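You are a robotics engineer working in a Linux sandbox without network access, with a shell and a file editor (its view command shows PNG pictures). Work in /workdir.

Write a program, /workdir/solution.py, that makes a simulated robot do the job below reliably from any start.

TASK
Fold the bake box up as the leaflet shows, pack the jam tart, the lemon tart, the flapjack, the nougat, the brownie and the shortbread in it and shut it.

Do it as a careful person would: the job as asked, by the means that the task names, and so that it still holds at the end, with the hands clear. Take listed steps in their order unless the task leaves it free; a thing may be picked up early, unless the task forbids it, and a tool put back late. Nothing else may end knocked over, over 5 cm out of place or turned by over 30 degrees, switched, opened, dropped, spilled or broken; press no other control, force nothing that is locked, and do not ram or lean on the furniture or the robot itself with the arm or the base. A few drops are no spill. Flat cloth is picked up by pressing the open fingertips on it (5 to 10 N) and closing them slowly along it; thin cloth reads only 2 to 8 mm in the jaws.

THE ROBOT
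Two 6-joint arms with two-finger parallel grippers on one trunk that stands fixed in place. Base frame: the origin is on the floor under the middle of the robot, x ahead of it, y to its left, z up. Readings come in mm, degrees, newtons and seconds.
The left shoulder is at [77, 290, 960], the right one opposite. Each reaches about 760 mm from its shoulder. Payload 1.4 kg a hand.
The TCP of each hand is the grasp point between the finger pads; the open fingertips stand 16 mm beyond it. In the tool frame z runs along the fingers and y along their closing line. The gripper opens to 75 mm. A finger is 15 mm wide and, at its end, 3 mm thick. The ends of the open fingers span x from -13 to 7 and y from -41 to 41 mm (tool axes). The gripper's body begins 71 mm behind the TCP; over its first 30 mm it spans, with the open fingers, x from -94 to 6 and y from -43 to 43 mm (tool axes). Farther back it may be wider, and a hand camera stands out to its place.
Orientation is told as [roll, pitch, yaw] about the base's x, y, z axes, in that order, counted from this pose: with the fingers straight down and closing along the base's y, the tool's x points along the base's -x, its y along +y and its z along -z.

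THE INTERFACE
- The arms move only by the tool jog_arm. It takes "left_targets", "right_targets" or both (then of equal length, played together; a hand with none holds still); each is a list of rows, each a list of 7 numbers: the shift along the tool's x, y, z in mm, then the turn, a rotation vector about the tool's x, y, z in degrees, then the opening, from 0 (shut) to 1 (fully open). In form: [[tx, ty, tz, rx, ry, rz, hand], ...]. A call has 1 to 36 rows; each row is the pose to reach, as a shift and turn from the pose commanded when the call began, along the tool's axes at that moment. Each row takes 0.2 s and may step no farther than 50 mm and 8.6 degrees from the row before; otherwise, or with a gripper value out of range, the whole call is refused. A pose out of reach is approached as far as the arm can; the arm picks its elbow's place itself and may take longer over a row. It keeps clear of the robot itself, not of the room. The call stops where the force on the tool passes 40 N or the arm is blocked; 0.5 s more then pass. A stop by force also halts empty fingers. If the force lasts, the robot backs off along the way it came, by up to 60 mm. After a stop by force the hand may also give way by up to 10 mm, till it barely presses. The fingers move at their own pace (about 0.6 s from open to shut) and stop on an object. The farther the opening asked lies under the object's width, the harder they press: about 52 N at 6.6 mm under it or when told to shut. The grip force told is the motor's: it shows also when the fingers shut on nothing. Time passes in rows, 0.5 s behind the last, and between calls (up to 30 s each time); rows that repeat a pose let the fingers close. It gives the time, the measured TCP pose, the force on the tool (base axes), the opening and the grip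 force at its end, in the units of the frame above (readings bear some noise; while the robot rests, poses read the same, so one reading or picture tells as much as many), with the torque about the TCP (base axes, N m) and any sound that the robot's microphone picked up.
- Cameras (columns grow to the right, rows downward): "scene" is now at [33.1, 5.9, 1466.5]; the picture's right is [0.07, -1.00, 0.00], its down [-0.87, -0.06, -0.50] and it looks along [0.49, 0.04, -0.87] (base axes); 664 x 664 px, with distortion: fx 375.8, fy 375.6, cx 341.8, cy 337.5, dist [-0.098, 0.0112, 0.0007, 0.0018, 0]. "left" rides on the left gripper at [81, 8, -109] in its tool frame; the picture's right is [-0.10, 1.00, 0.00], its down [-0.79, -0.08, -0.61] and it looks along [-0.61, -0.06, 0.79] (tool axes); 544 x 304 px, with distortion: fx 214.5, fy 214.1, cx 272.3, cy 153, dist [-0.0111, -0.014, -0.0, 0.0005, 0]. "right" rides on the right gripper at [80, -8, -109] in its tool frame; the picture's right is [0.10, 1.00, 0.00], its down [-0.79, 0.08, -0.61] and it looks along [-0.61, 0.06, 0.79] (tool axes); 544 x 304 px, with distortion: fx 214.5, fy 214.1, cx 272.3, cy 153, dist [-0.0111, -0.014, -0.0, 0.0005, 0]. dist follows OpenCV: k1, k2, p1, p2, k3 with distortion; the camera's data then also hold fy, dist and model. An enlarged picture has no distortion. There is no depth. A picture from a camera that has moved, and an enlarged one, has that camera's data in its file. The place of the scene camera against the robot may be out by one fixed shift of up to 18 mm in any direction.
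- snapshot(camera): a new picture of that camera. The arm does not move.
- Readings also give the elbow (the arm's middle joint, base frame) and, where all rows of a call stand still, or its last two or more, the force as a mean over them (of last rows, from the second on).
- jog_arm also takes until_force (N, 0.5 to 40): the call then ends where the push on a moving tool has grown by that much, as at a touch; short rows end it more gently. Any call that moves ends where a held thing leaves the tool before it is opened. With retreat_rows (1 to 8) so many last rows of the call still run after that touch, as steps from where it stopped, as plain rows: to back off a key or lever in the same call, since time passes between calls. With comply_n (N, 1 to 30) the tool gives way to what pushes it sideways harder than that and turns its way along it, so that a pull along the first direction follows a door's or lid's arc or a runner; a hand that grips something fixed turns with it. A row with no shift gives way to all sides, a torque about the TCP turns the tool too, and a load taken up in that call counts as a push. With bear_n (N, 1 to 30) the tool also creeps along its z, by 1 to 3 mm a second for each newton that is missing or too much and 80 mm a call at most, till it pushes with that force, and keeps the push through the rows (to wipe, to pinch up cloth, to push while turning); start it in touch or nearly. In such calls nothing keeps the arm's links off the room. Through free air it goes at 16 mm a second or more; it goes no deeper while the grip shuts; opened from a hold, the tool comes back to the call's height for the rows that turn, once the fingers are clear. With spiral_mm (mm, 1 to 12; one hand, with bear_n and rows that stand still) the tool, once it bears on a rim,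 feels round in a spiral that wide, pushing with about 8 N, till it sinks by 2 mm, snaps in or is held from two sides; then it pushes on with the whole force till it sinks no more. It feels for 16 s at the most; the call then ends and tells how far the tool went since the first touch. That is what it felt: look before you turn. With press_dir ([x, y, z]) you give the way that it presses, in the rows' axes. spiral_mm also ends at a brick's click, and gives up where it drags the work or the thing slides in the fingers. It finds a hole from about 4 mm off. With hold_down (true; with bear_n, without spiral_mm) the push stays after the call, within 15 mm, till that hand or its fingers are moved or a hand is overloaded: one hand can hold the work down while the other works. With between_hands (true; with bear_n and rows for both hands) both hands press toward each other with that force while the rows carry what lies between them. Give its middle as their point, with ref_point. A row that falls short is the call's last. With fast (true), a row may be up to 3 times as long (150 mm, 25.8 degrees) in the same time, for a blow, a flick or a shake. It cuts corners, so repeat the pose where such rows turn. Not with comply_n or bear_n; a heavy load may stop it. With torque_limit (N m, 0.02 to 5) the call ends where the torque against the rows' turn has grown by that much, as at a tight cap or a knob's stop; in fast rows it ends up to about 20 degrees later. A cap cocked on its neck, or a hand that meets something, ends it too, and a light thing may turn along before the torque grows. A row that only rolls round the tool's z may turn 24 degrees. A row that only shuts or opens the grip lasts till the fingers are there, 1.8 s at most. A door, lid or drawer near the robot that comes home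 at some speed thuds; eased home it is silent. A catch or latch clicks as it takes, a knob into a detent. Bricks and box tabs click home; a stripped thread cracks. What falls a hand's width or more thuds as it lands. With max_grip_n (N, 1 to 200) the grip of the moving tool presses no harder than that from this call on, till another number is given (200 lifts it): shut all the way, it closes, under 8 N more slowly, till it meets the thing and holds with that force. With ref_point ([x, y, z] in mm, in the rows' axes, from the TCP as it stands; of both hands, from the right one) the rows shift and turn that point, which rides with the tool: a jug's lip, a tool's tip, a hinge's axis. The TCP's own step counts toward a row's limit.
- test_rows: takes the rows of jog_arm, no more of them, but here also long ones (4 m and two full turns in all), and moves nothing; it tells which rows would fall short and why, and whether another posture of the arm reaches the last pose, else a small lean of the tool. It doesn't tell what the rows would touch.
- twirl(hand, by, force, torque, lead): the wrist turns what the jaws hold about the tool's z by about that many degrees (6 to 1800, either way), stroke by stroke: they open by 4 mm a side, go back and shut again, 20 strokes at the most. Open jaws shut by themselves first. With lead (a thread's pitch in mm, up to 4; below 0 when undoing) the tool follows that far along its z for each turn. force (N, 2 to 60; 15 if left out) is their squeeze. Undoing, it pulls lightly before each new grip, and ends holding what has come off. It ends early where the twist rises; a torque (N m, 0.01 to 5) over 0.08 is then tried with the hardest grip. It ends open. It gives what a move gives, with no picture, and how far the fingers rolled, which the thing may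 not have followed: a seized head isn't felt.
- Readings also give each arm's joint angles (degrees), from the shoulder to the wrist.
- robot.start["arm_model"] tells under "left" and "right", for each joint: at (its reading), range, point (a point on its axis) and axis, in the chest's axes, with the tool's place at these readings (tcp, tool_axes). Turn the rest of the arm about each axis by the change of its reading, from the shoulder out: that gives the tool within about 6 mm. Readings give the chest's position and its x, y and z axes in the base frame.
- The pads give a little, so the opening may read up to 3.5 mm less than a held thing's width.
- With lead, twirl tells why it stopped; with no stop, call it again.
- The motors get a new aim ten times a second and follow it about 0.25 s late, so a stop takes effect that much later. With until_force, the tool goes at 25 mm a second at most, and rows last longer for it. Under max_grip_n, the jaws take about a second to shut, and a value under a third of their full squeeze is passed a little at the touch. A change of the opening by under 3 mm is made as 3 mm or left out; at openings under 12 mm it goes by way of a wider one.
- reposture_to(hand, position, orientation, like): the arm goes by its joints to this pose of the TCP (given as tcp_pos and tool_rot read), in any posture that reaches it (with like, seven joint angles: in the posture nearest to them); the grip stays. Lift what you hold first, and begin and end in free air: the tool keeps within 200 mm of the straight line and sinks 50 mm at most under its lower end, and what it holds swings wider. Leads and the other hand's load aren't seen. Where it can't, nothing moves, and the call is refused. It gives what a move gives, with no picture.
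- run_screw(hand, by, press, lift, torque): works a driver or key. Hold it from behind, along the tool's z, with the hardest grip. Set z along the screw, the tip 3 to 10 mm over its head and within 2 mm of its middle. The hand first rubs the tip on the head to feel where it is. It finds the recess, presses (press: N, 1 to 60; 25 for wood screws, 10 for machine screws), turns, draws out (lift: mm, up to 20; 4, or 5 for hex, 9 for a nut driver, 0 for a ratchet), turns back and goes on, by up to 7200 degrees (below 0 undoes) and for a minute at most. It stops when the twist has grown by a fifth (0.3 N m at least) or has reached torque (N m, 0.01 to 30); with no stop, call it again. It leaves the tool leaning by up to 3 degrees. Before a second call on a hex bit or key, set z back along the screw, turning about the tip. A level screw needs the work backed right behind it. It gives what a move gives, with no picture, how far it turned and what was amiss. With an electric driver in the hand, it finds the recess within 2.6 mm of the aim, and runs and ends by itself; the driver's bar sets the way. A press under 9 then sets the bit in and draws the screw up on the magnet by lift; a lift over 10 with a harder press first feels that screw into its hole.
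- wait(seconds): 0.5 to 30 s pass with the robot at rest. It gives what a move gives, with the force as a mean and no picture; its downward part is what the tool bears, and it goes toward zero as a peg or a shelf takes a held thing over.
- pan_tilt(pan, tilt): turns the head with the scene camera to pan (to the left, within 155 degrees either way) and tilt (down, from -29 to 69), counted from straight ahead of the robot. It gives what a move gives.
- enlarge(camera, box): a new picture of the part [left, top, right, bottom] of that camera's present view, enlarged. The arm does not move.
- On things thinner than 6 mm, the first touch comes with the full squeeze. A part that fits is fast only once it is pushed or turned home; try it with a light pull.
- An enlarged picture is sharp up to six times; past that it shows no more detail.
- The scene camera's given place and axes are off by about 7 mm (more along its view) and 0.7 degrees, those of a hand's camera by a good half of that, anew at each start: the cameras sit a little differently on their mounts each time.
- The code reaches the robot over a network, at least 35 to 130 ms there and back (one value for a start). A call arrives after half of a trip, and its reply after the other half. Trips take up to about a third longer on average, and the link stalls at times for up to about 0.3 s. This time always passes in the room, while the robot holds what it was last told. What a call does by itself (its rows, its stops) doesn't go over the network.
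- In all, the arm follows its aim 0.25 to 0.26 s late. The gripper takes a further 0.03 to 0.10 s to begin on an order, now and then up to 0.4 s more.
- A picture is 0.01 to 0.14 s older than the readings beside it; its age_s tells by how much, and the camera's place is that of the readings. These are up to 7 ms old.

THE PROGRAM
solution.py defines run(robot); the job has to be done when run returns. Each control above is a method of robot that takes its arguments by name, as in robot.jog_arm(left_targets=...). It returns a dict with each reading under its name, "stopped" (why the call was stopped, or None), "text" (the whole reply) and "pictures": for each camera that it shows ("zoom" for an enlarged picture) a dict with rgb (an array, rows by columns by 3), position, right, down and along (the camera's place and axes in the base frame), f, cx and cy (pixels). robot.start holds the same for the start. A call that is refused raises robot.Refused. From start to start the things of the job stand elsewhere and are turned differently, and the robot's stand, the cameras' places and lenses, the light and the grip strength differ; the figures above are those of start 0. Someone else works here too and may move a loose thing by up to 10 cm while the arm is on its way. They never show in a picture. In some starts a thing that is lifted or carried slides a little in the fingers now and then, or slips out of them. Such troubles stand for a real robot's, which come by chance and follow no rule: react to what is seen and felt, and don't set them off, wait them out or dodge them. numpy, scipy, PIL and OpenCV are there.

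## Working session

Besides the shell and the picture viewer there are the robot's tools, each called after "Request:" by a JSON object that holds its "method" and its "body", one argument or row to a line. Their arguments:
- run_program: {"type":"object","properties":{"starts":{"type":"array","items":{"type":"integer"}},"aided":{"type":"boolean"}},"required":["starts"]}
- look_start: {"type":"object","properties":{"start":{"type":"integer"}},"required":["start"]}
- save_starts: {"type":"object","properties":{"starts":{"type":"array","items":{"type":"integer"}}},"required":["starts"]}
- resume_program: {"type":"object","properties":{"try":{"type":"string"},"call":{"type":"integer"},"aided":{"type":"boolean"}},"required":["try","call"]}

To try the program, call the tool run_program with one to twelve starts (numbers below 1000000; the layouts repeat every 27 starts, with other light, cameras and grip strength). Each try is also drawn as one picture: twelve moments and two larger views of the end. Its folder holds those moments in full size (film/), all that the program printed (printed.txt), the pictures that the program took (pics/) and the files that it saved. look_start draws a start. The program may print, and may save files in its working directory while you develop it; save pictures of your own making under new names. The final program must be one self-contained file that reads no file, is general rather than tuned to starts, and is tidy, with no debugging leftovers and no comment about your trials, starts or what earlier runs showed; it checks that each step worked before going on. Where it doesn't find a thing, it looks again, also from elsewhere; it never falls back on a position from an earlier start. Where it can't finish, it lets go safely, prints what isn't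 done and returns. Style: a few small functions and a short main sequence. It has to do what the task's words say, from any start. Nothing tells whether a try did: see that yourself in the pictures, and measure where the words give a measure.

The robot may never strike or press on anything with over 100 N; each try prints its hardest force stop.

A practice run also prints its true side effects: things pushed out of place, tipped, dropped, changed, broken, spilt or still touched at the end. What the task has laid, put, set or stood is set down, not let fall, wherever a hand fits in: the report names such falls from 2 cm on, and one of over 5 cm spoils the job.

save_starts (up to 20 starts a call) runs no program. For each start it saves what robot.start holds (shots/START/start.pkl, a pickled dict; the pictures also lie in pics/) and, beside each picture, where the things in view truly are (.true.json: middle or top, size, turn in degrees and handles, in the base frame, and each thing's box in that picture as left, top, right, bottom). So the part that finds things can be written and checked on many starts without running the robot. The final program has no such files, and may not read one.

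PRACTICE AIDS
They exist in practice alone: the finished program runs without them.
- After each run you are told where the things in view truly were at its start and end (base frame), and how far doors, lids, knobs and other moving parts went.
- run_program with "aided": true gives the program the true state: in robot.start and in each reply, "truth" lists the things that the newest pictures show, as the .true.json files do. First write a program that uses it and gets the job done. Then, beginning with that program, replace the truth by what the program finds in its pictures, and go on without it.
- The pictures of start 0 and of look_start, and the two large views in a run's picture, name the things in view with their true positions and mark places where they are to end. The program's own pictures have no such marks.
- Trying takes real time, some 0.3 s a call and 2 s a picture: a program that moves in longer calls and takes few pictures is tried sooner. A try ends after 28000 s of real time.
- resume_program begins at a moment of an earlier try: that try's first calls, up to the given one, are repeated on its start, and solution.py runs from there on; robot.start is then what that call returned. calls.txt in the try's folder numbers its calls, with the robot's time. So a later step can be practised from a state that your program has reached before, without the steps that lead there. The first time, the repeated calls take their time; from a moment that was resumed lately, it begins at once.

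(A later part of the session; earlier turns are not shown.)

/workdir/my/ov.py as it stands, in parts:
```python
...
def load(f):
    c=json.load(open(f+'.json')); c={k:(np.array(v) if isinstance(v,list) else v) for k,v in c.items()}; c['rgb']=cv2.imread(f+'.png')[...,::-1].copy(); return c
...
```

```bash
cd /workdir && cat vis.py lib.py mont.py; cat my/cal2.py; nproc; free -g
```

```text
from lib import *
from scipy.ndimage import map_coordinates, gaussian_filter
from scipy.optimize import least_squares
def inside(poly, q):
    poly = np.asarray(poly, float); a, b = poly, np.roll(poly, -1, 0)
    x, y = q[..., :1], q[..., 1:]
    cross = ((a[:, 1] > y) != (b[:, 1] > y)) & (x < a[:, 0] + (y - a[:, 1]) * (b[:, 0] - a[:, 0]) / (b[:, 1] - a[:, 1] + 1e-9))
    return cross.sum(-1) % 2 == 1
def outline(step=6):
    P, N = [], []
    for n, (_, _, _, poly) in PANELS.items():
        poly = np.array(poly, float); nxt = np.roll(poly, -1, 0)
        sign = np.sign(np.sum(poly[:, 0] * nxt[:, 1] - poly[:, 1] * nxt[:, 0]))
        for a, b in zip(poly, nxt):
            L = np.linalg.norm(b - a); k = int(L / step)
            for t in (np.arange(k) + .5) / max(k, 1):
                P.append(a + t * (b - a)); N.append(sign * np.array([b[1] - a[1], a[0] - b[0]]) / L)
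    P, N = np.array(P), np.array(N)
    free = ~np.any([inside(p[3], P + d * N) for p in PANELS.values() for d in (1, 4, 8)], 0)
    return P[free], N[free]
def white(rgb):
    f = gaussian_filter(rgb.astype(float), (.7, .7, 0))
    return (f[..., 2] + 5) / (f[..., 0] + 45)
def moved(pic, x):
    R = Rot.from_rotvec(np.radians(x[3:6])).as_matrix()
    return {**pic, 'position': pic['position'] + x[:3], **{k: R @ pic[k] for k in ('right', 'down', 'along')}}
def normals(pic, P, N):
    q = project(pic, P); t = project(pic, P + np.cross(UP, N)) - q; n = t[:, ::-1] * [1, -1]
    n /= np.linalg.norm(n, axis=1)[:, None]
    return q, n * np.sign(np.sum(n * (project(pic, P + N) - q), 1))[:, None]
def sample(im, q): return map_coordinates(im, [q[..., 1], q[..., 0]], order=1, cval=np.nan)
def snap(W, q, n, reach):
    t = np.arange(-reach - 2, reach + 2.1, .5)
    prof = sample(W, q[:, None] + t[:, None] * n[:, None])
    g = np.nan_to_num(prof[:, :-4] - prof[:, 4:]); t = t[2:-2]
    k = np.clip((g * np.exp(-.5 * (t / reach) ** 2)).argmax(1), 1, len(t) - 2); i = np.arange(len(q))
    k = np.clip(k + np.array([g[i, k - 1], g[i, k], g[i, k + 1]]).argmax(0) - 1, 1, len(t) - 2)
    a, b, c = g[i, k - 1], g[i, k], g[i, k + 1]
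    d = t[k] + .5 * np.clip(.5 * (a - c) / np.minimum(a - 2 * b + c, -1e-6), -1, 1)
    return q + d[:, None] * n, b * np.isfinite(prof).all(1)
def hand_mask(pic, p, R, gap):
    m = np.zeros(pic['rgb'].shape[:2], 'u1')
    for s in (-1, 1):
        F = np.array([(x, s * (gap / 2 + y), z) for x, y, z in ((7, 0, 16), (-9, 0, 16), (7, 4, 16), (7, 0, -60), (7, 27, -52), (-50, 0, -40), (7, 20, -75))])
        cv2.fillConvexPoly(m, cv2.convexHull(project(pic, F @ R.T + p).astype('i4')), 1)
    m[int(.72 * len(m)):, 110:-110] = 1
    return cv2.dilate(m, np.ones((15, 15))) > 0
def fit_cam(pic, box, mask=None, coarse=True):
    W = white(pic['rgb'])
    if mask is not None: W[mask] = np.nan
    P, N = outline(); R = rz(box.pose[2])
    P = np.c_[P, np.full(len(P), 2.8)] @ R.T + [*box.pose[:2], TABLE]; N = np.c_[N, np.zeros(len(N))] @ R.T
    d = P - pic['position']; ok = d @ pic['along'] > .5 * np.linalg.norm(d, axis=1); P, N = P[ok], N[ok]
    x = np.zeros(6)
    if coarse:
        G = [gaussian_filter(np.nan_to_num(-g), 2.5) for g in np.gradient(W)[::-1]]; best = -1
        for a in np.arange(-8, 8.1, 1):
            for b in np.arange(-8, 8.1, 1):
                for c in (-6, -4, -2, 0, 2, 4, 6):
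                    y = np.r_[0, 0, 0, a * pic['right'] + b * pic['down'] + c * pic['along']]
                    q, n = normals(moved(pic, y), P[::2], N[::2])
                    s = np.nansum(np.clip(sample(G[0], q) * n[:, 0] + sample(G[1], q) * n[:, 1], -.03, .03))
                    if s > best: best, x = s, y
    for reach in (10, 7, 4, 3, 2):
        q, n = normals(moved(pic, x), P, N); e, g = snap(W, q, n, reach); k = g > .05
        f = lambda x: np.r_[np.sum((project(moved(pic, x), P[k]) - e[k]) * n[k], 1), x[:3] / 30, x[3:] / 10]
        r = least_squares(f, x, loss='cauchy', f_scale=reach / 4); x = r.x
    return x, r, P[k], e[k], n[k]
import json
import numpy as np
import cv2
from scipy.spatial.transform import Rotation as Rot
np.set_printoptions(precision=1, suppress=True, linewidth=200)

DOWN = np.diag([-1.0, 1.0, -1.0])
HANDS = ('left', 'right')
TABLE = 740.0


def rot(axis, deg):
    axis = np.asarray(axis, float)
    return Rot.from_rotvec(np.radians(deg) * axis / np.linalg.norm(axis)).as_matrix()


def rx(d): return rot([1, 0, 0], d)
def ry(d): return rot([0, 1, 0], d)
def rz(d): return rot([0, 0, 1], d)


def aim(azimuth=0, tilt=0, roll=0):
    """Fingers lean by tilt toward azimuth; roll turns the hand about them (seen from above, counter-clockwise)."""
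    return rz(azimuth) @ ry(-tilt) @ rz(roll) @ DOWN


def rpy(R):
    return Rot.from_matrix(R @ DOWN.T).as_euler('xyz', degrees=True)


def from_rpy(a):
    return Rot.from_euler('xyz', a, degrees=True).as_matrix() @ DOWN


def rotvec(R):
    return np.degrees(Rot.from_matrix(R).as_rotvec())


def ik(hand, p, R):
    """Joint angles (azimuth, shoulder, elbow, pitch, yaw, roll) and the least distance to a joint's limit."""
    base = np.array([60, 300 if hand == 'left' else -300, 960.0])
    w = p - 166.3 * R[:, 2] - 44 * R[:, 0] - base
    az = np.degrees(np.arctan2(w[1], w[0]))
    Rl = rz(-az) @ R
    z = Rl[:, 2]
    yaw = np.degrees(np.arcsin(np.clip(z[1], -1, 1)))
    pitch = np.degrees(np.arctan2(-z[2], z[0]))
    if pitch < -90: pitch += 360
    r = np.hypot(w[0], w[1]) - 20 - 74 * np.cos(np.radians(pitch))
    h = w[2] + 74 * np.sin(np.radians(pitch))
    d = np.hypot(r, h)
    a, b = 264.0, 252.2
    if d > a + b - 1e-6:
        return np.zeros(6), -(d - a - b) - 10
    j2 = 90 - np.degrees(np.arctan2(h, r) + np.arccos((a * a + d * d - b * b) / (2 * a * d)))
    j4 = 180 - np.degrees(np.arccos((a * a + b * b - d * d) / (2 * a * b))) + 13.76
    j5 = pitch - (j2 + j4 - 90)
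    M = (ry(pitch) @ rz(yaw) @ ry(90)).T @ Rl
    roll = np.degrees(np.arctan2(M[1, 0], M[0, 0]))
    q = np.array([az, j2, j4, j5, yaw, roll])
    lo = np.array([-140, -88, 14, -88, -88, -118]); hi = np.array([140, 118, 175, 88, 88, 118])
    return q, min((q - lo).min(), (hi - q).min())


class Arms:
    def __init__(s, robot):
        s.robot = robot
        s.read(robot.start)
        s.cmd = {h: (s.pos[h].copy(), s.R[h].copy()) for h in HANDS}
        s.grip = {h: s.gap[h] / 75 for h in HANDS}

    def read(s, r):
        s.last = r
        s.pos = {h: np.array(r[h + '_tcp_pos'], float) for h in HANDS}
        s.R = {h: from_rpy(r[h + '_tool_rot']) for h in HANDS}
        s.gap = {h: r[h + '_finger_gap'] for h in HANDS}
        s.force = {h: np.array(r[h + '_force'], float) for h in HANDS}

    def repose(s, h, p, R):
        r = s.robot.reposture_to(hand=h, position=[float(x) for x in p], orientation=[float(x) for x in rpy(R)])
        s.read(r)
        s.cmd[h] = (np.array(p, float), R)
        return r

    def move(s, left=None, right=None, step=30.0, turn=8.0, **kw):
        """Each hand: a list of waypoints (p, R, grip); None keeps a value. Both lists are played together."""
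        plan = {h: w for h, w in (('left', left), ('right', right)) if w is not None}
        n = max(len(w) for w in plan.values())
        rows = {h: [] for h in plan}
        cur = {h: (*s.cmd[h], s.grip[h]) for h in plan}
        for i in range(n):
            nxt = {}
            for h, w in plan.items():
                t = tuple(w[min(i, len(w) - 1)]) + (None,) * 3
                nxt[h] = tuple(c if x is None else x for c, x in zip(cur[h], t[:3]))
            k = max(1, *(int(np.ceil(max(np.linalg.norm(np.subtract(nxt[h][0], cur[h][0])) / step,
                                         np.linalg.norm(rotvec(cur[h][1].T @ nxt[h][1])) / turn) - 1e-6)) for h in plan))
            for h in plan:
                (p0, R0, g0), (p1, R1, g1) = cur[h], nxt[h]
                rv = Rot.from_matrix(R0.T @ R1).as_rotvec()
                for t in np.arange(1, k + 1) / k:
                    rows[h].append((p0 + t * (np.array(p1, float) - p0), R0 @ Rot.from_rotvec(t * rv).as_matrix(), g0 + t * (g1 - g0)))
                cur[h] = (np.array(p1, float), R1, g1)
        total = len(next(iter(rows.values())))
        for a in range(0, total, 36):
            args = {}
            for h in plan:
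                p0, R0 = s.cmd[h]
                args[h + '_targets'] = [[*map(float, R0.T @ (p - p0)), *map(float, rotvec(R0.T @ R)), float(np.clip(g, 0, 1))] for p, R, g in rows[h][a:a + 36]]
            r = s.robot.jog_arm(**args, **kw)
            s.read(r)
            for h in plan:
                p, R, g = rows[h][a:a + 36][-1]
                s.cmd[h] = (p, R); s.grip[h] = g
            if r['stopped'] or 'bear_n' in kw:
                if r['stopped']: print('stopped:', r['stopped'])
                for h in plan:
                    s.cmd[h] = (s.pos[h].copy(), s.R[h].copy())
                break
        return r

    def show(s, tag=''):
        for h in HANDS:
            print(tag, h[0], 'pos', s.pos[h], 'err', s.pos[h] - s.cmd[h][0], 'rerr', rotvec(s.R[h] @ s.cmd[h][1].T), 'F', s.force[h], 'gap', s.gap[h])


def project(pic, P):
    d = np.asarray(P, float) - pic['position']
    z = d @ pic['along']
    x, y = d @ pic['right'] / z, d @ pic['down'] / z
    if 'dist' in pic:
        k1, k2, p1, p2, _ = pic['dist']
        r2 = x * x + y * y
        k = 1 + k1 * r2 + k2 * r2 * r2
        x, y = x * k + 2 * p1 * x * y + p2 * (r2 + 2 * x * x), y * k + p1 * (r2 + 2 * y * y) + 2 * p2 * x * y
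    return np.stack([x * pic['f'] + pic['cx'], y * pic.get('fy', pic['f']) + pic['cy']], -1)


def zoom(robot, pic, P, radius, camera='scene'):
    c = project(pic, P)
    h = radius * pic['f'] / ((np.array(P) - pic['position']) @ pic['along'])
    H, W = pic['rgb'].shape[:2]
    c = np.clip(c, h, [W - h, H - h])
    return robot.enlarge(camera=camera, box=[int(c[0] - h), int(c[1] - h), int(c[0] + h), int(c[1] + h)])


def truth(r):
    return {t['name']: t for t in r.get('truth', [])}


def angles(r):
    return {n[9:]: t['now'] for n, t in truth(r).items() if 'now' in t}


def fk(hand, q):
    """TCP, tool axes and the geometric Jacobian (mm, rad) of the joint angles that ik gives."""
    p = np.array([60, 300 if hand == 'left' else -300, 960.0]); R = np.eye(3)
    chain = [((0, 0, 1), q[0], (20, 0, 0)), ((0, 1, 0), q[1], (0, 0, 264)), ((0, 1, 0), q[2] - 90, (245, 0, 60)),
             ((0, 1, 0), q[3], (74, 0, 0)), ((0, 0, 1), q[4], (0, 0, 0)), ((1, 0, 0), q[5], (166.3, 0, -44))]
    pts, axes = [], []
    for axis, angle, link in chain:
        pts.append(p); axes.append(R @ axis)
        R = R @ rot(axis, angle)
        p = p + R @ link
    J = np.array([np.r_[np.cross(a, p - c), a] for a, c in zip(axes, pts)]).T
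    return p, R @ ry(90), J


STIFF = np.array([80, 80, 80, 10, 10, 10]) * 1000.0


def pressing(hand, p, R, force):
    """The pose to command so that the tool rests at p, R and pushes with this force."""
    q, _ = ik(hand, np.asarray(p, float), R)
    J = fk(hand, q)[2]
    return fk(hand, q + np.degrees(J[:3].T @ np.asarray(force, float) / STIFF))[:2]


def felt(A, h, K=None):
    q, _ = ik(h, A.pos[h], A.R[h]); qc, _ = ik(h, *A.cmd[h])
    return qc - q


# ---------------------------------------------------------------- hand model
def hand_points(gap=0.0):
    pts = []
    for z in (15, 5, -5, -17, -30, -42, -55, -68):
        x0, thick = np.interp(-z, [-16, 40, 55, 68], [-8, -50, -68, -94]), np.interp(-z, [-16, 0, 68], [3.5, 6, 20])
        for x in np.linspace(x0, 5, 2 + int(-x0 / 20)):
            pts += [(x, s * (gap / 2 + t), z) for s in (-1, 1) for t in (0, thick)]
    pts += [(x, y, z) for x in np.linspace(-94, 6, 6) for y in np.linspace(-55, 55, 6) for z in (-72, -100)]
    pts += [(-44 + 32 * np.cos(a), 32 * np.sin(a), z) for a in np.arange(8) * np.pi / 4 for z in (-120, -145, -170, -195)]
    pts += [(88 + x, y, -118 + z) for x in (-17, 17) for y in (-22, 22) for z in (-17, 17)]
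    pts += [(x, 0, -125 - (80 - x) * 0.3) for x in (0, 20, 40, 60)]
    return np.array(pts, float)


# ---------------------------------------------------------------- box model
def both(pts):
    return pts + [(-u, v) for u, v in pts[::-1]]


PANELS = {  # name: parent, point on the crease, direction away from it, outline
    'base': (None, (0, 0), (0, 0), both([(91.5, -76.5), (91.5, 76.5)])),
    'front wall': ('base', (0, -76.5), (0, -1), both([(91.5, -123.7), (91.5, -76.5)])),
    'wall top': ('front wall', (0, -123.7), (0, -1), both([(87.5, -130.4), (87.5, -123.7)])),
    'inner wall': ('wall top', (0, -130.4), (0, -1), both([(32, -174.3), (35, -177.5), (64, -177.5), (67, -174.3), (85, -174.3), (87.5, -130.4)])),
    'back wall': ('base', (0, 76.5), (0, 1), both([(91.5, 76.5), (91.5, 123.7)])),
    'lid': ('back wall', (0, 123.7), (0, 1), both([(88, 123.7), (88, 267)])),
    'lid flap': ('lid', (0, 267), (0, 1), both([(81, 267), (72, 305)]))}
for side, s in (('left', -1), ('right', 1)):
    for name, parent, at, out, pts in (
            ('side', 'base', (91.5, 0), (1, 0), [(91.5, -73.3), (138.7, -73.3), (138.7, 73.3), (91.5, 73.3)]),
            ('front ear', side + ' side', (115.7, -73.3), (0, -1), [(94.5, -132), (126, -132), (137, -111), (137, -73.3), (94.5, -73.3)]),
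            ('back ear', side + ' side', (115.7, 73.3), (0, 1), [(94.5, 73.3), (137, 73.3), (137, 107), (127, 126.5), (94.5, 126.5)]),
            ('lid wing', 'lid', (88, 195), (1, 0), [(88, 128), (95, 130), (103, 135), (115, 151), (126, 172), (126, 245), (88, 260)])):
        PANELS[side + ' ' + name] = (parent, (s * at[0], at[1]), (s * out[0], out[1]), [(s * u, v) for u, v in pts[::s]])
UP = np.array([0, 0, 1.0])


class Box:
    def __init__(s, x=0, y=0, yaw=0):
        s.pose = np.array([x, y, yaw], float)
        s.angle = {n: 0.0 for n in PANELS}

    def frame(s, name):
        parent, at, out, _ = PANELS[name]
        if parent is None:
            return rz(s.pose[2]), np.array([*s.pose[:2], TABLE + 1.4])
        R, t = s.frame(parent)
        F, h = rot(np.cross([*out, 0], UP), s.angle[name]), np.array([*at, 0.0])
        return R @ F, t + R @ (h - F @ h)

    def point(s, name, u, v, w=0):
        R, t = s.frame(name)
        return t + R @ np.array([u, v, w], float)

    def at(s, u, v, z=0):
        return s.point('base', u, v, z - 1.4)

    def crease(s, name, along=0):
        parent, at, out, _ = PANELS[name]
        R, t = s.frame(parent)
        return t + R @ (np.array([*at, 0.0]) + along * np.abs(np.cross([*out, 0], UP))), R @ np.array([*out, 0.0]), R[:, 2]

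    def cloud(s):
        pts = []
        for n, (_, _, _, poly) in PANELS.items():
            R, t = s.frame(n)
            P = np.c_[poly, np.zeros(len(poly))] @ R.T + t
            for a, b in zip(P, np.roll(P, 1, 0)):
                pts += list(np.linspace(a, b, 2 + int(np.linalg.norm(a - b) / 8)))
        pts = np.array(pts)
        return pts[pts[:, 2] > TABLE + 8]


# ---------------------------------------------------------------- planning
from scipy.spatial import cKDTree
TIP = np.array([-2, 0, 15.0])
PARK = {'left': ([230, 470, 990], aim(20, 0, 0)), 'right': ([230, -400, 990], aim(-15, 0, 0))}


def margin(h, poses):
    return min(ik(h, p, R)[1] for p, R in poses)


def body(poses, gap=0):
    H = hand_points(gap)
    return np.vstack([H @ R.T + p for p, R in poses])


def apart(a, b):
    return cKDTree(a).query(b)[0].min() if len(a) and len(b) else 1e3


def facing(h, d, tilt, tips, tip=TIP, leans=range(-30, 31, 5), signs=(-1, 1)):
    """The orientation that closes along d, leans toward it by tilt and reaches all these fingertip places best."""
    az = np.degrees(np.arctan2(d[1], d[0]))
    best = []
    for sign in signs:
        for lean in leans:
            R = rot(d, lean) @ aim(az, tilt, 90 * sign)
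            m = margin(h, [(p - R @ tip, R) for p in tips])
            best.append((min(m, 25) - 0.25 * abs(lean) - 100 * (m < 8), m, lean, sign, R))
    b = max(best, key=lambda b: b[0])
    print('  facing', h, 'margin %.0f lean %d sign %d' % b[1:4])
    return b[4]


def travel(A, h, p, R, grip=None, height=130):
    """Up, across by the joints, and down to p."""
    p0, R0 = A.cmd[h]
    p = np.array(p, float)
    def over(p, R):
        c = p + max(0, TABLE + height - p[2]) * UP
        home = np.array([60, 300 if h == 'left' else -300, c[2]])
        while ik(h, c, R)[1] < 3 and np.linalg.norm(c - home) > 300:
            c = c + 10 * (home - c) / np.linalg.norm(home - c)
        return c
    a, b = over(p0, R0), over(p, R)
    qa, qb = ik(h, a, R0)[0], ik(h, b, R)[0]
    n = int(np.abs(qa - qb).max() / 5) + 2
    way = [(p0 + min(45, a[2] - p0[2]) * UP, R0), (a, R0)]
    for t in np.linspace(0, 1, n)[1:]:
        c, Rc = fk(h, qa + t * (qb - qa))[:2]
        way.append((c + max(0, min(a[2], b[2]) - c[2]) * UP, Rc, grip))
    return A.move(**{h: way + [(p + min(45, b[2] - p[2]) * UP, R), (p, R)]}, step=40)


def park(A, *hands):
    for h in hands:
        travel(A, h, *PARK[h])


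def hold(A, h, box, spots, avoid, force=(0, 0, -16)):
    """Presses the card down at the best of these spots, clear of the other hand's way."""
    walls, tree, best = box.cloud(), cKDTree(avoid), []
    home = np.array([60, 300 if h == 'left' else -300])
    H = hand_points(0)
    for k, spot in enumerate(spots):
        az0 = np.degrees(np.arctan2(*(spot[:2] - home)[::-1]))
        for az in az0 + np.arange(-90, 91, 30):
            for tilt in (10, 20, 30, 40):
                for roll in (-135, -90, -45, 0, 45, 90, 135):
                    R = aim(az, tilt, roll)
                    p = spot - R @ TIP
                    m = ik(h, p, R)[1]
                    if m < 12: continue
                    pts = H @ R.T + p
                    c, w = tree.query(pts)[0].min(), min(apart(walls, pts), pts[H[:, 2] < -40, 2].min() - TABLE)
                    best.append((min(m, 25) + min(c, 50) + 2 * min(w, 22) - 0.15 * tilt - 2 * k, m, c, w, k, az - az0, tilt, roll, p, R))
    for b in sorted(best, key=lambda b: -b[0]):
        p, R = b[-2:]
        if ik(h, *pressing(h, p, R, force))[1] > 3: break
    print('  hold', h, 'margin %.0f clear %.0f walls %.0f spot %d az %.0f tilt %d roll %d' % b[1:8])
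    travel(A, h, p + 25 * UP, R, 0)
    A.move(**{h: [(p - 2 * UP, R), pressing(h, p, R, force)]}, step=10)
    return p, R


def let_go(A, h, p, R):
    A.move(**{h: [(p, R), (p + 30 * UP, R)]}, step=12)


def polar(o, n, a):
    return o * np.cos(np.radians(a)) + n * np.sin(np.radians(a))


def pry(A, h, H, o, L, R, N, f, top, rep=None):
    """Lifts a flat flap by friction on its edge, L from the crease H."""
    tip = np.array([-2, 39 * np.sign(R[:, 1] @ o), 15.0])
    E = H + L * o; E[2] = TABLE
    at = lambda p, F=(0, 0, 0): pressing(h, p - R @ tip, R, F)
    travel(A, h, *at(E + 9 * o + 25 * UP), 1)
    A.move(**{h: [at(E + 9 * o + 5 * UP), at(E + 7 * o, -2 * UP)]}, step=10)
    A.move(**{h: [at(E - 3 * o, -N * o - 2 * UP), at(E - 3 * o, -N * o - UP)]}, step=6)
    off = A.pos[h] + A.R[h] @ tip - E
    print('  pry contact s %.1f z %.1f' % (off @ o, off[2]))
    H0 = E + (off @ o - L) * o
    def arc(a, k=1):
        return at(H0 + L * polar(o, UP, a), k * (-N * polar(o, UP, a) + (1 + f * min(a / 28, 1)) * polar(o, UP, a + 90) + UP))
    A.move(**{h: [arc(0), arc(6)]}, step=1.5)
    A.move(**{h: [arc(a) for a in np.linspace(6, top, 5)[1:]]}, step=2.5)
    if rep: rep()
    here = A.pos[h] + A.R[h] @ tip
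    A.move(**{h: [at(here + 12 * polar(o, UP, top)), at(here + 12 * polar(o, UP, top) + 20 * UP + 10 * o)]}, step=10)


def sweep_way(H, o, n, L, a0, a1, k=12, tilt=0):
    way = []
    for a in np.linspace(a0, a1, int(abs(a1 - a0) / 8) + 2):
        e, t = polar(o, n, a), polar(o, n, a + 90)
        p = H + L * e - k * polar(o, n, max(a, 90 - tilt)) - 5 * t
        p[2] = max(p[2], TABLE + 3)
        way.append((p, t))
    return way
#!/usr/bin/env python3
"""mont.py RUN [patterns...] [-w width] [-c cols]  -> my/v.jpg"""
import sys, glob, cv2, numpy as np, os
a=sys.argv[1:]; w=500; c=3
if '-w' in a: i=a.index('-w'); w=int(a[i+1]); del a[i:i+2]
if '-c' in a: i=a.index('-c'); c=int(a[i+1]); del a[i:i+2]
runs=sorted(glob.glob('/workdir/runs/*'),key=lambda r:int(os.path.basename(r).split('_')[0]))
fs=[]
for tok in a[0].split(','):
    run=runs[int(tok)] if tok.startswith('-') else [r for r in runs if int(os.path.basename(r).split('_')[0])==int(tok)][0]
    for p in (a[1:] or ['pics/*zoom.png']):
        sl=None
        if '@' in p: p,sl=p.split('@')
        g=sorted(glob.glob(run+'/'+p))
        fs+=eval('g[%s]'%sl) if sl else g
ims=[]
for f in fs:
    im=cv2.imread(f); im=cv2.resize(im,(w,int(im.shape[0]*w/im.shape[1])),interpolation=cv2.INTER_AREA)
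    cv2.putText(im,(f.split('/')[3][:3]+' ' if ',' in a[0] else '')+os.path.basename(f)[:-4],(3,14),0,.5,(0,255,0),1); ims.append(im)
rows=[]
for i in range(0,len(ims),c):
    r=ims[i:i+c]; h=max(x.shape[0] for x in r)
    r=[np.pad(x,((0,h-x.shape[0]),(0,0),(0,0))) for x in r]
    r=np.hstack(r); rows.append(np.pad(r,((0,0),(0,w*min(c,len(ims))-r.shape[1]),(0,0))))
cv2.imwrite('/workdir/my/v.jpg',np.vstack(rows),[cv2.IMWRITE_JPEG_QUALITY,90]); print(run,len(ims))
import sys; sys.path.insert(0,'/workdir')
from vis import *
import pickle
out=pickle.load(open('my/cal.pkl','rb'))
def grav(h,q):
    # rough gravity torque shape per joint: horizontal lever of the hand's mass
    p,R,J=fk(h,q); c=p-R@np.array([30,0,110.]); 
    Jc=J[:3]+np.cross(J[3:].T,c-p).T
    return -Jc[2]/100
def campose(d,x,model):
    h=d['h']; q=ik(h,d['p'],d['R'])[0]; dq=x[:6].copy()
    if 'g' in model: dq+=x[12:18]*grav(h,q)
    if 'b' in model: dq+=x[18:24]*np.sign(d['dir'])
    if 's' in model: dq+=x[24:30]*q/100
    p,R,_=fk(h,q+dq); pic=d['pic']; Rm=Rot.from_rotvec(np.radians(x[9:12])).as_matrix()
    return {**pic,'position':p+R@(d['R'].T@(pic['position']-d['p'])+x[6:9]),**{k:R@Rm@d['R'].T@pic[k] for k in ('right','down','along')}},p,R
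for s in out:
  for h in HANDS:
    D=[d for d in out[s] if d['h']==h]; prev=ik(h,np.array(PARK[h][0],float),PARK[h][1])[0]
    for d in D: q=ik(h,*d['cmd'])[0]; d['dir']=q-prev; prev=q
    D=[d for d in D if np.median(np.abs(d['res']))<.4 and len(d['P'])>55]
    for model in ('','g','b','gb'):
        def f(x):
            r=[np.sum((project(campose(d,x,model)[0],d['P'])-d['e'])*d['n'],1)*3/np.sqrt(len(d['P'])) for d in D]
            return np.r_[np.concatenate(r),x[:6]/5,x[6:9]/5,x[9:12]/.5,x[12:]/2]
        x=least_squares(f,np.zeros(30),loss='soft_l1').x
        E=[];Rr=[]
        for d in D:
            c,p,R=campose(d,x,model); t=moved(d['pic'],d['x'])
            Mt=np.array([t[k] for k in ('right','down','along')]).T; Mc=np.array([c[k] for k in ('right','down','along')]).T
            tip=p+R@TIP; E.append(t['position']+Mt@Mc.T@(tip-c['position'])-tip); Rr.append(rotvec(Mt@Mc.T))
        print(s,h[0],len(D),'%-3s'%model,'dq',x[:6],'mount',x[6:9],x[9:12],'rms tip',np.sqrt(np.mean(np.square(E),0)),'rot',np.sqrt(np.mean(np.square(Rr),0)),x[12:18] if 'g' in model else '',x[18:24] if 'b' in model else '')
2
               total        used        free      shared  buff/cache   available
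Mem:               3           0           3           0           0           3
Swap:              0           0           0
```

```bash
cd /workdir && ls my shots/0 shots/0/pics runs | head -120; python3 - <<'E'
import cv2,numpy as np,glob
ims=[]
for s in range(27):
    f=glob.glob(f'shots/{s}/pics/*scene.png')[0]
    im=cv2.resize(cv2.imread(f),(280,280),interpolation=cv2.INTER_AREA); cv2.putText(im,str(s),(3,18),0,.6,(0,255,0),2); ims.append(im)
ims.append(ims[0]*0)
cv2.imwrite('my/v.jpg',np.vstack([np.hstack(ims[i:i+7]) for i in range(0,28,7)]),[cv2.IMWRITE_JPEG_QUALITY,88])
E
```

```text
my:
cal.pkl
cal1.py
cal2.py
cal3.py
exp_fold.py
kin.py
m0.jpg
m1.jpg
m2.jpg
ov.py
rect.png
rect.py
tips.py
top.py
v.jpg

runs:
003_start0
004_start0
005_start18
006_start18
007_start18
008_start18
009_start18
010_start18
011_start18
012_start18
013_start18
014_start18
015_start18
016_start18
016_start2
016_start45
017_start18
018_start18
019_start18
020_start18
021_start18
022_start18
023_start18
024_start18

shots/0:
pics
start.pkl

shots/0/pics:
000_left.json
000_left.png
000_left.true.json
000_right.json
000_right.png
000_right.true.json
000_scene.json
000_scene.png
000_scene.true.json
```

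View /workdir/my/v.jpg

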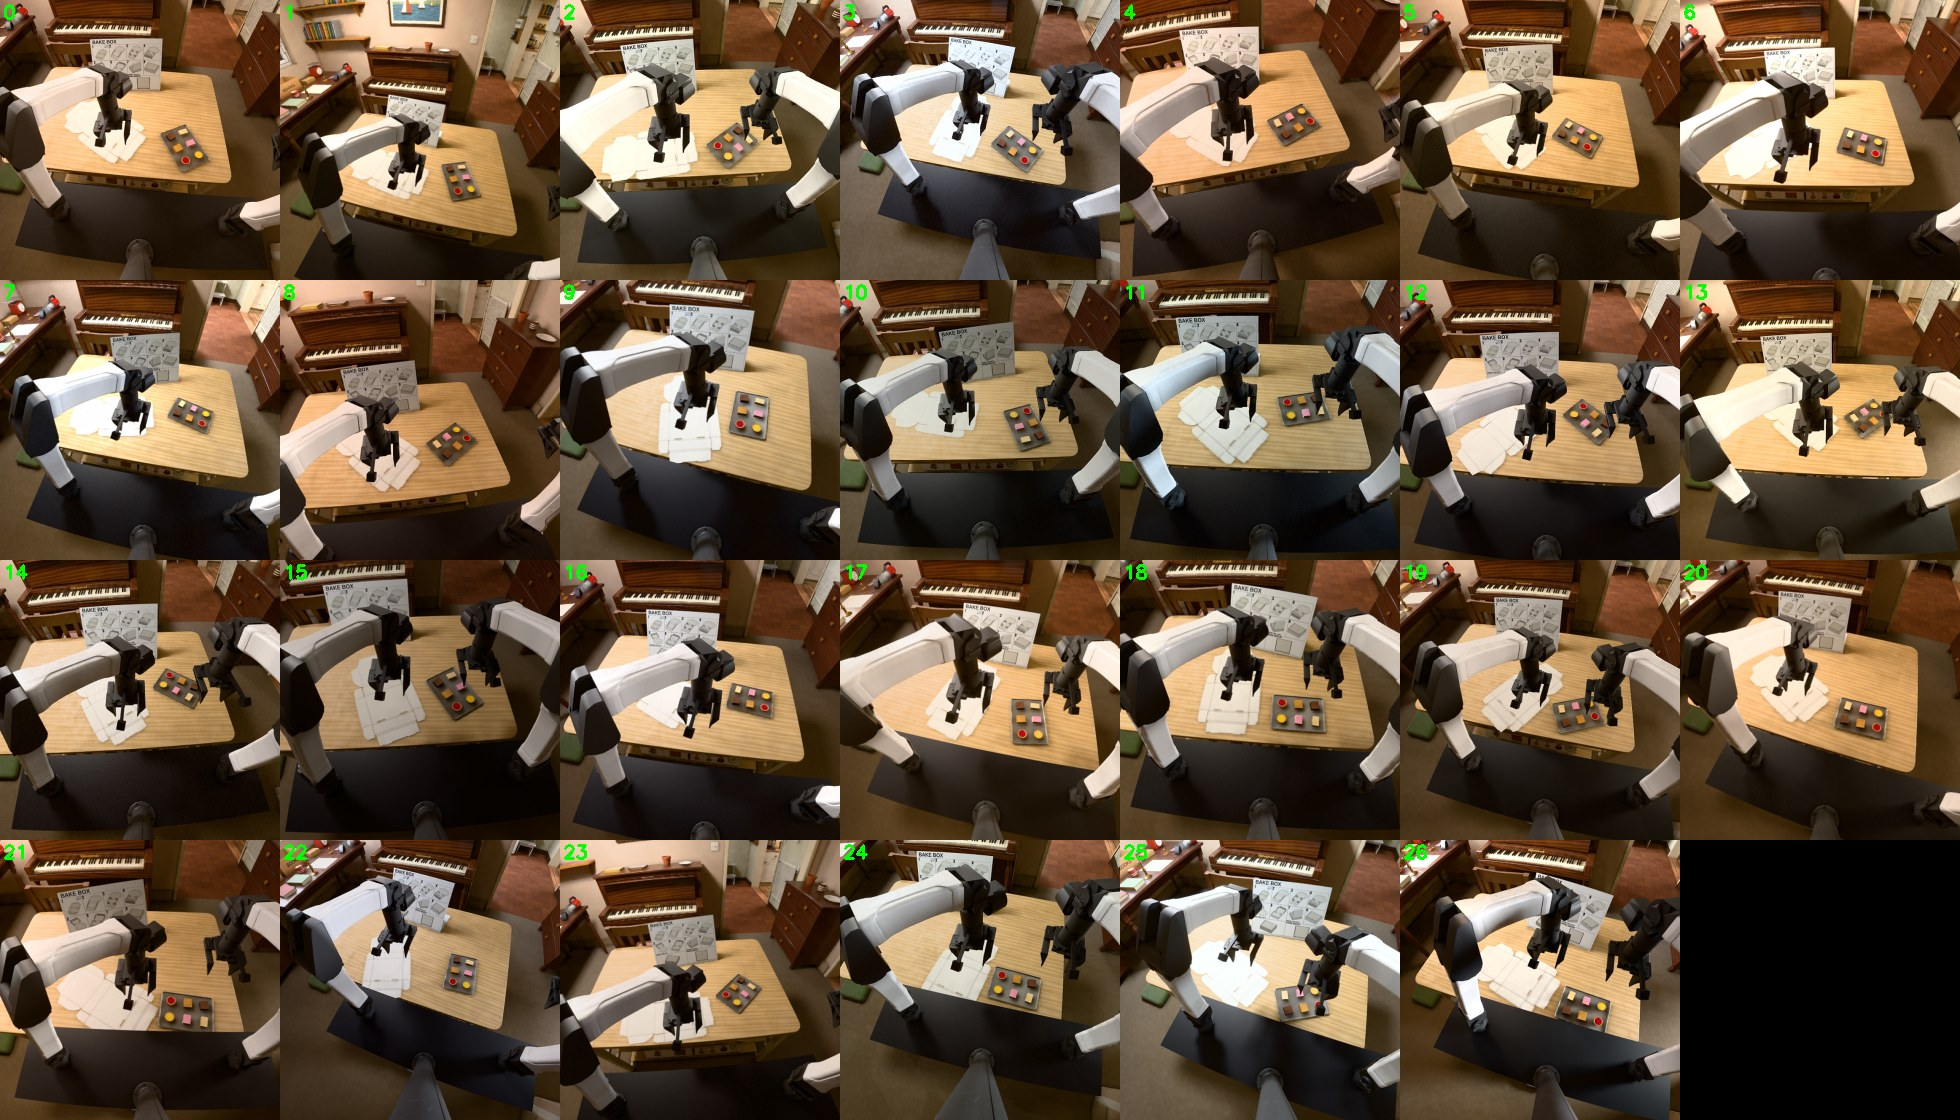

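```bash
cd /workdir && ls runs/003_start0/pics runs/004_start0/pics runs/024_start18/pics runs/015_start18/pics; cat shots/18/pics/000_scene.true.json | python3 -c "
import json,sys
d=json.load(sys.stdin)
for t in (d if isinstance(d,list) else d.get('things',d)): print(t)" | cut -c1-420
```

```text
runs/003_start0/pics:
000_left.json
000_left.png
000_right.json
000_right.png
000_scene.json
000_scene.png
002_scene.json
002_scene.png
003_zoom.json
003_zoom.png
004_zoom.json
004_zoom.png
005_zoom.json
005_zoom.png
006_zoom.json
006_zoom.png

runs/004_start0/pics:
000_left.json
000_left.png
000_right.json
000_right.png
000_scene.json
000_scene.png
002_zoom.json
002_zoom.png
003_zoom.json
003_zoom.png
005_zoom.json
005_zoom.png
008_zoom.json
008_zoom.png
009_left.json
009_left.png

runs/024_start18/pics:
060_scene.json
060_scene.png
061_zoom.json
061_zoom.png
097_zoom.json
097_zoom.png
{'name': 'bake box', 'centre': [405.0, 189.0, 741.0], 'size': [183.0, 153.0, 3.0], 'yaw': -89.0, 'tilt': 0, 'foot_top_z': [740.0, 743.0], 'box': [210, 290, 312, 363]}
{'name': 'jam tart', 'centre': [385.0, -54.0, 752.0], 'size': [42.0, 41.0, 17.0], 'yaw': -176.0, 'tilt': 0, 'foot_top_z': [744.0, 761.0], 'box': [373, 329, 396, 349]}
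{'name': 'bake box inside', 'top': [407.0, 189.0, 743.0], 'size': [156.0, 116.0], 'yaw': -89.0}
{'name': 'lemon tart', 'centre': [309.0, -53.0, 752.0], 'size': [42.0, 41.0, 17.0], 'yaw': 172.0, 'tilt': 0, 'foot_top_z': [744.0, 761.0], 'box': [371, 365, 395, 388]}
{'name': 'flapjack', 'centre': [384.0, -129.0, 753.0], 'size': [42.0, 36.0, 18.0], 'yaw': -177.0, 'tilt': 0, 'foot_top_z': [744.0, 762.0], 'box': [413, 332, 434, 355]}
{'name': 'nougat', 'centre': [308.0, -128.0, 754.0], 'size': [40.0, 30.0, 20.0], 'yaw': 176.0, 'tilt': 0, 'foot_top_z': [744.0, 764.0], 'box': [413, 367, 432, 392]}
{'name': 'brownie', 'centre': [383.0, -204.0, 754.0], 'size': [38.0, 38.0, 20.0], 'yaw': -173.0, 'tilt': 0, 'foot_top_z': [744.0, 764.0], 'box': [450, 335, 474, 357]}
{'name': 'shortbread', 'centre': [307.0, -203.0, 752.0], 'size': [44.0, 28.0, 17.0], 'yaw': 174.0, 'tilt': 0, 'foot_top_z': [744.0, 761.0], 'box': [454, 370, 472, 397]}
{'name': 'baking tray', 'centre': [346.0, -129.0, 744.0], 'size': [170.0, 240.0, 8.0], 'yaw': 179.0, 'tilt': 0, 'foot_top_z': [740.0, 748.0], 'box': [357, 319, 488, 411]}
{'name': 'bake box right front ear', 'centre': [304.0, 72.0, 741.0], 'handles': [[282.0, 76.0, 741.0]], 'moves': 'turns', 'axis': [-0.02, 1.0, 0.0], 'pivot': [334.0, 72.0, 741.0], 'now': -0.0, 'shut_open': [90.0, 0.0], 'box': [303, 361, 328, 393]}
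{'name': 'bake box front wall', 'centre': [305.0, 187.0, 741.0], 'moves': 'turns', 'axis': [-0.02, 1.0, 0.0], 'pivot': [328.0, 187.0, 741.0], 'now': -0.0, 'shut_open': [90.0, 0.0], 'box': [205, 358, 304, 388]}
{'name': 'bake box right side', 'centre': [407.0, 73.0, 741.0], 'moves': 'turns', 'axis': [-1.0, -0.02, 0.0], 'pivot': [406.0, 97.0, 741.0], 'now': 0.0, 'shut_open': [90.0, 0.0], 'box': [304, 296, 334, 363]}
{'name': 'bake box wall top', 'centre': [278.0, 186.0, 741.0], 'moves': 'turns', 'axis': [-0.02, 1.0, 0.0], 'pivot': [281.0, 186.0, 741.0], 'now': -0.0, 'shut_open': [90.0, 0.0], 'box': [207, 381, 301, 390]}
{'name': 'bake box inner wall', 'centre': [251.0, 186.0, 741.0], 'handles': [[236.0, 186.0, 741.0]], 'moves': 'turns', 'axis': [-0.02, 1.0, 0.0], 'pivot': [274.0, 186.0, 741.0], 'now': 0.0, 'shut_open': [90.0, 0.0], 'box': [203, 384, 301, 415]}
{'name': 'bake box right back ear', 'centre': [507.0, 75.0, 741.0], 'handles': [[526.0, 80.0, 741.0]], 'moves': 'turns', 'axis': [0.02, -1.0, 0.0], 'pivot': [480.0, 74.0, 741.0], 'now': 0.0, 'shut_open': [90.0, 0.0], 'box': [313, 275, 334, 297]}
{'name': 'bake box left front ear', 'centre': [300.0, 302.0, 741.0], 'handles': [[278.0, 292.0, 741.0]], 'moves': 'turns', 'axis': [-0.02, 1.0, 0.0], 'pivot': [330.0, 303.0, 741.0], 'now': -0.0, 'shut_open': [90.0, 0.0], 'box': [184, 355, 210, 386]}ls: cannot access 'runs/015_start18/pics': No such file or directory
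```

```bash
cd /workdir && ./mont.py 3,4 'pics/*zoom.png' -w 520 -c 4 && cp my/v.jpg my/v1.jpg; python3 -c "
import json
d=json.load(open('runs/003_start0/pics/003_zoom.json')); print(d)"
```

```text
/workdir/runs/004_start0 8
{'position': [33.1, 6.0, 1466.5], 'right': [0.0745, -0.9972, 0.0], 'down': [-0.8659, -0.0647, -0.496], 'along': [0.4947, 0.0369, -0.8683], 'f': 1304.9, 'cx': 489.4, 'cy': 1006.2, 'age_s': 0.027}
```

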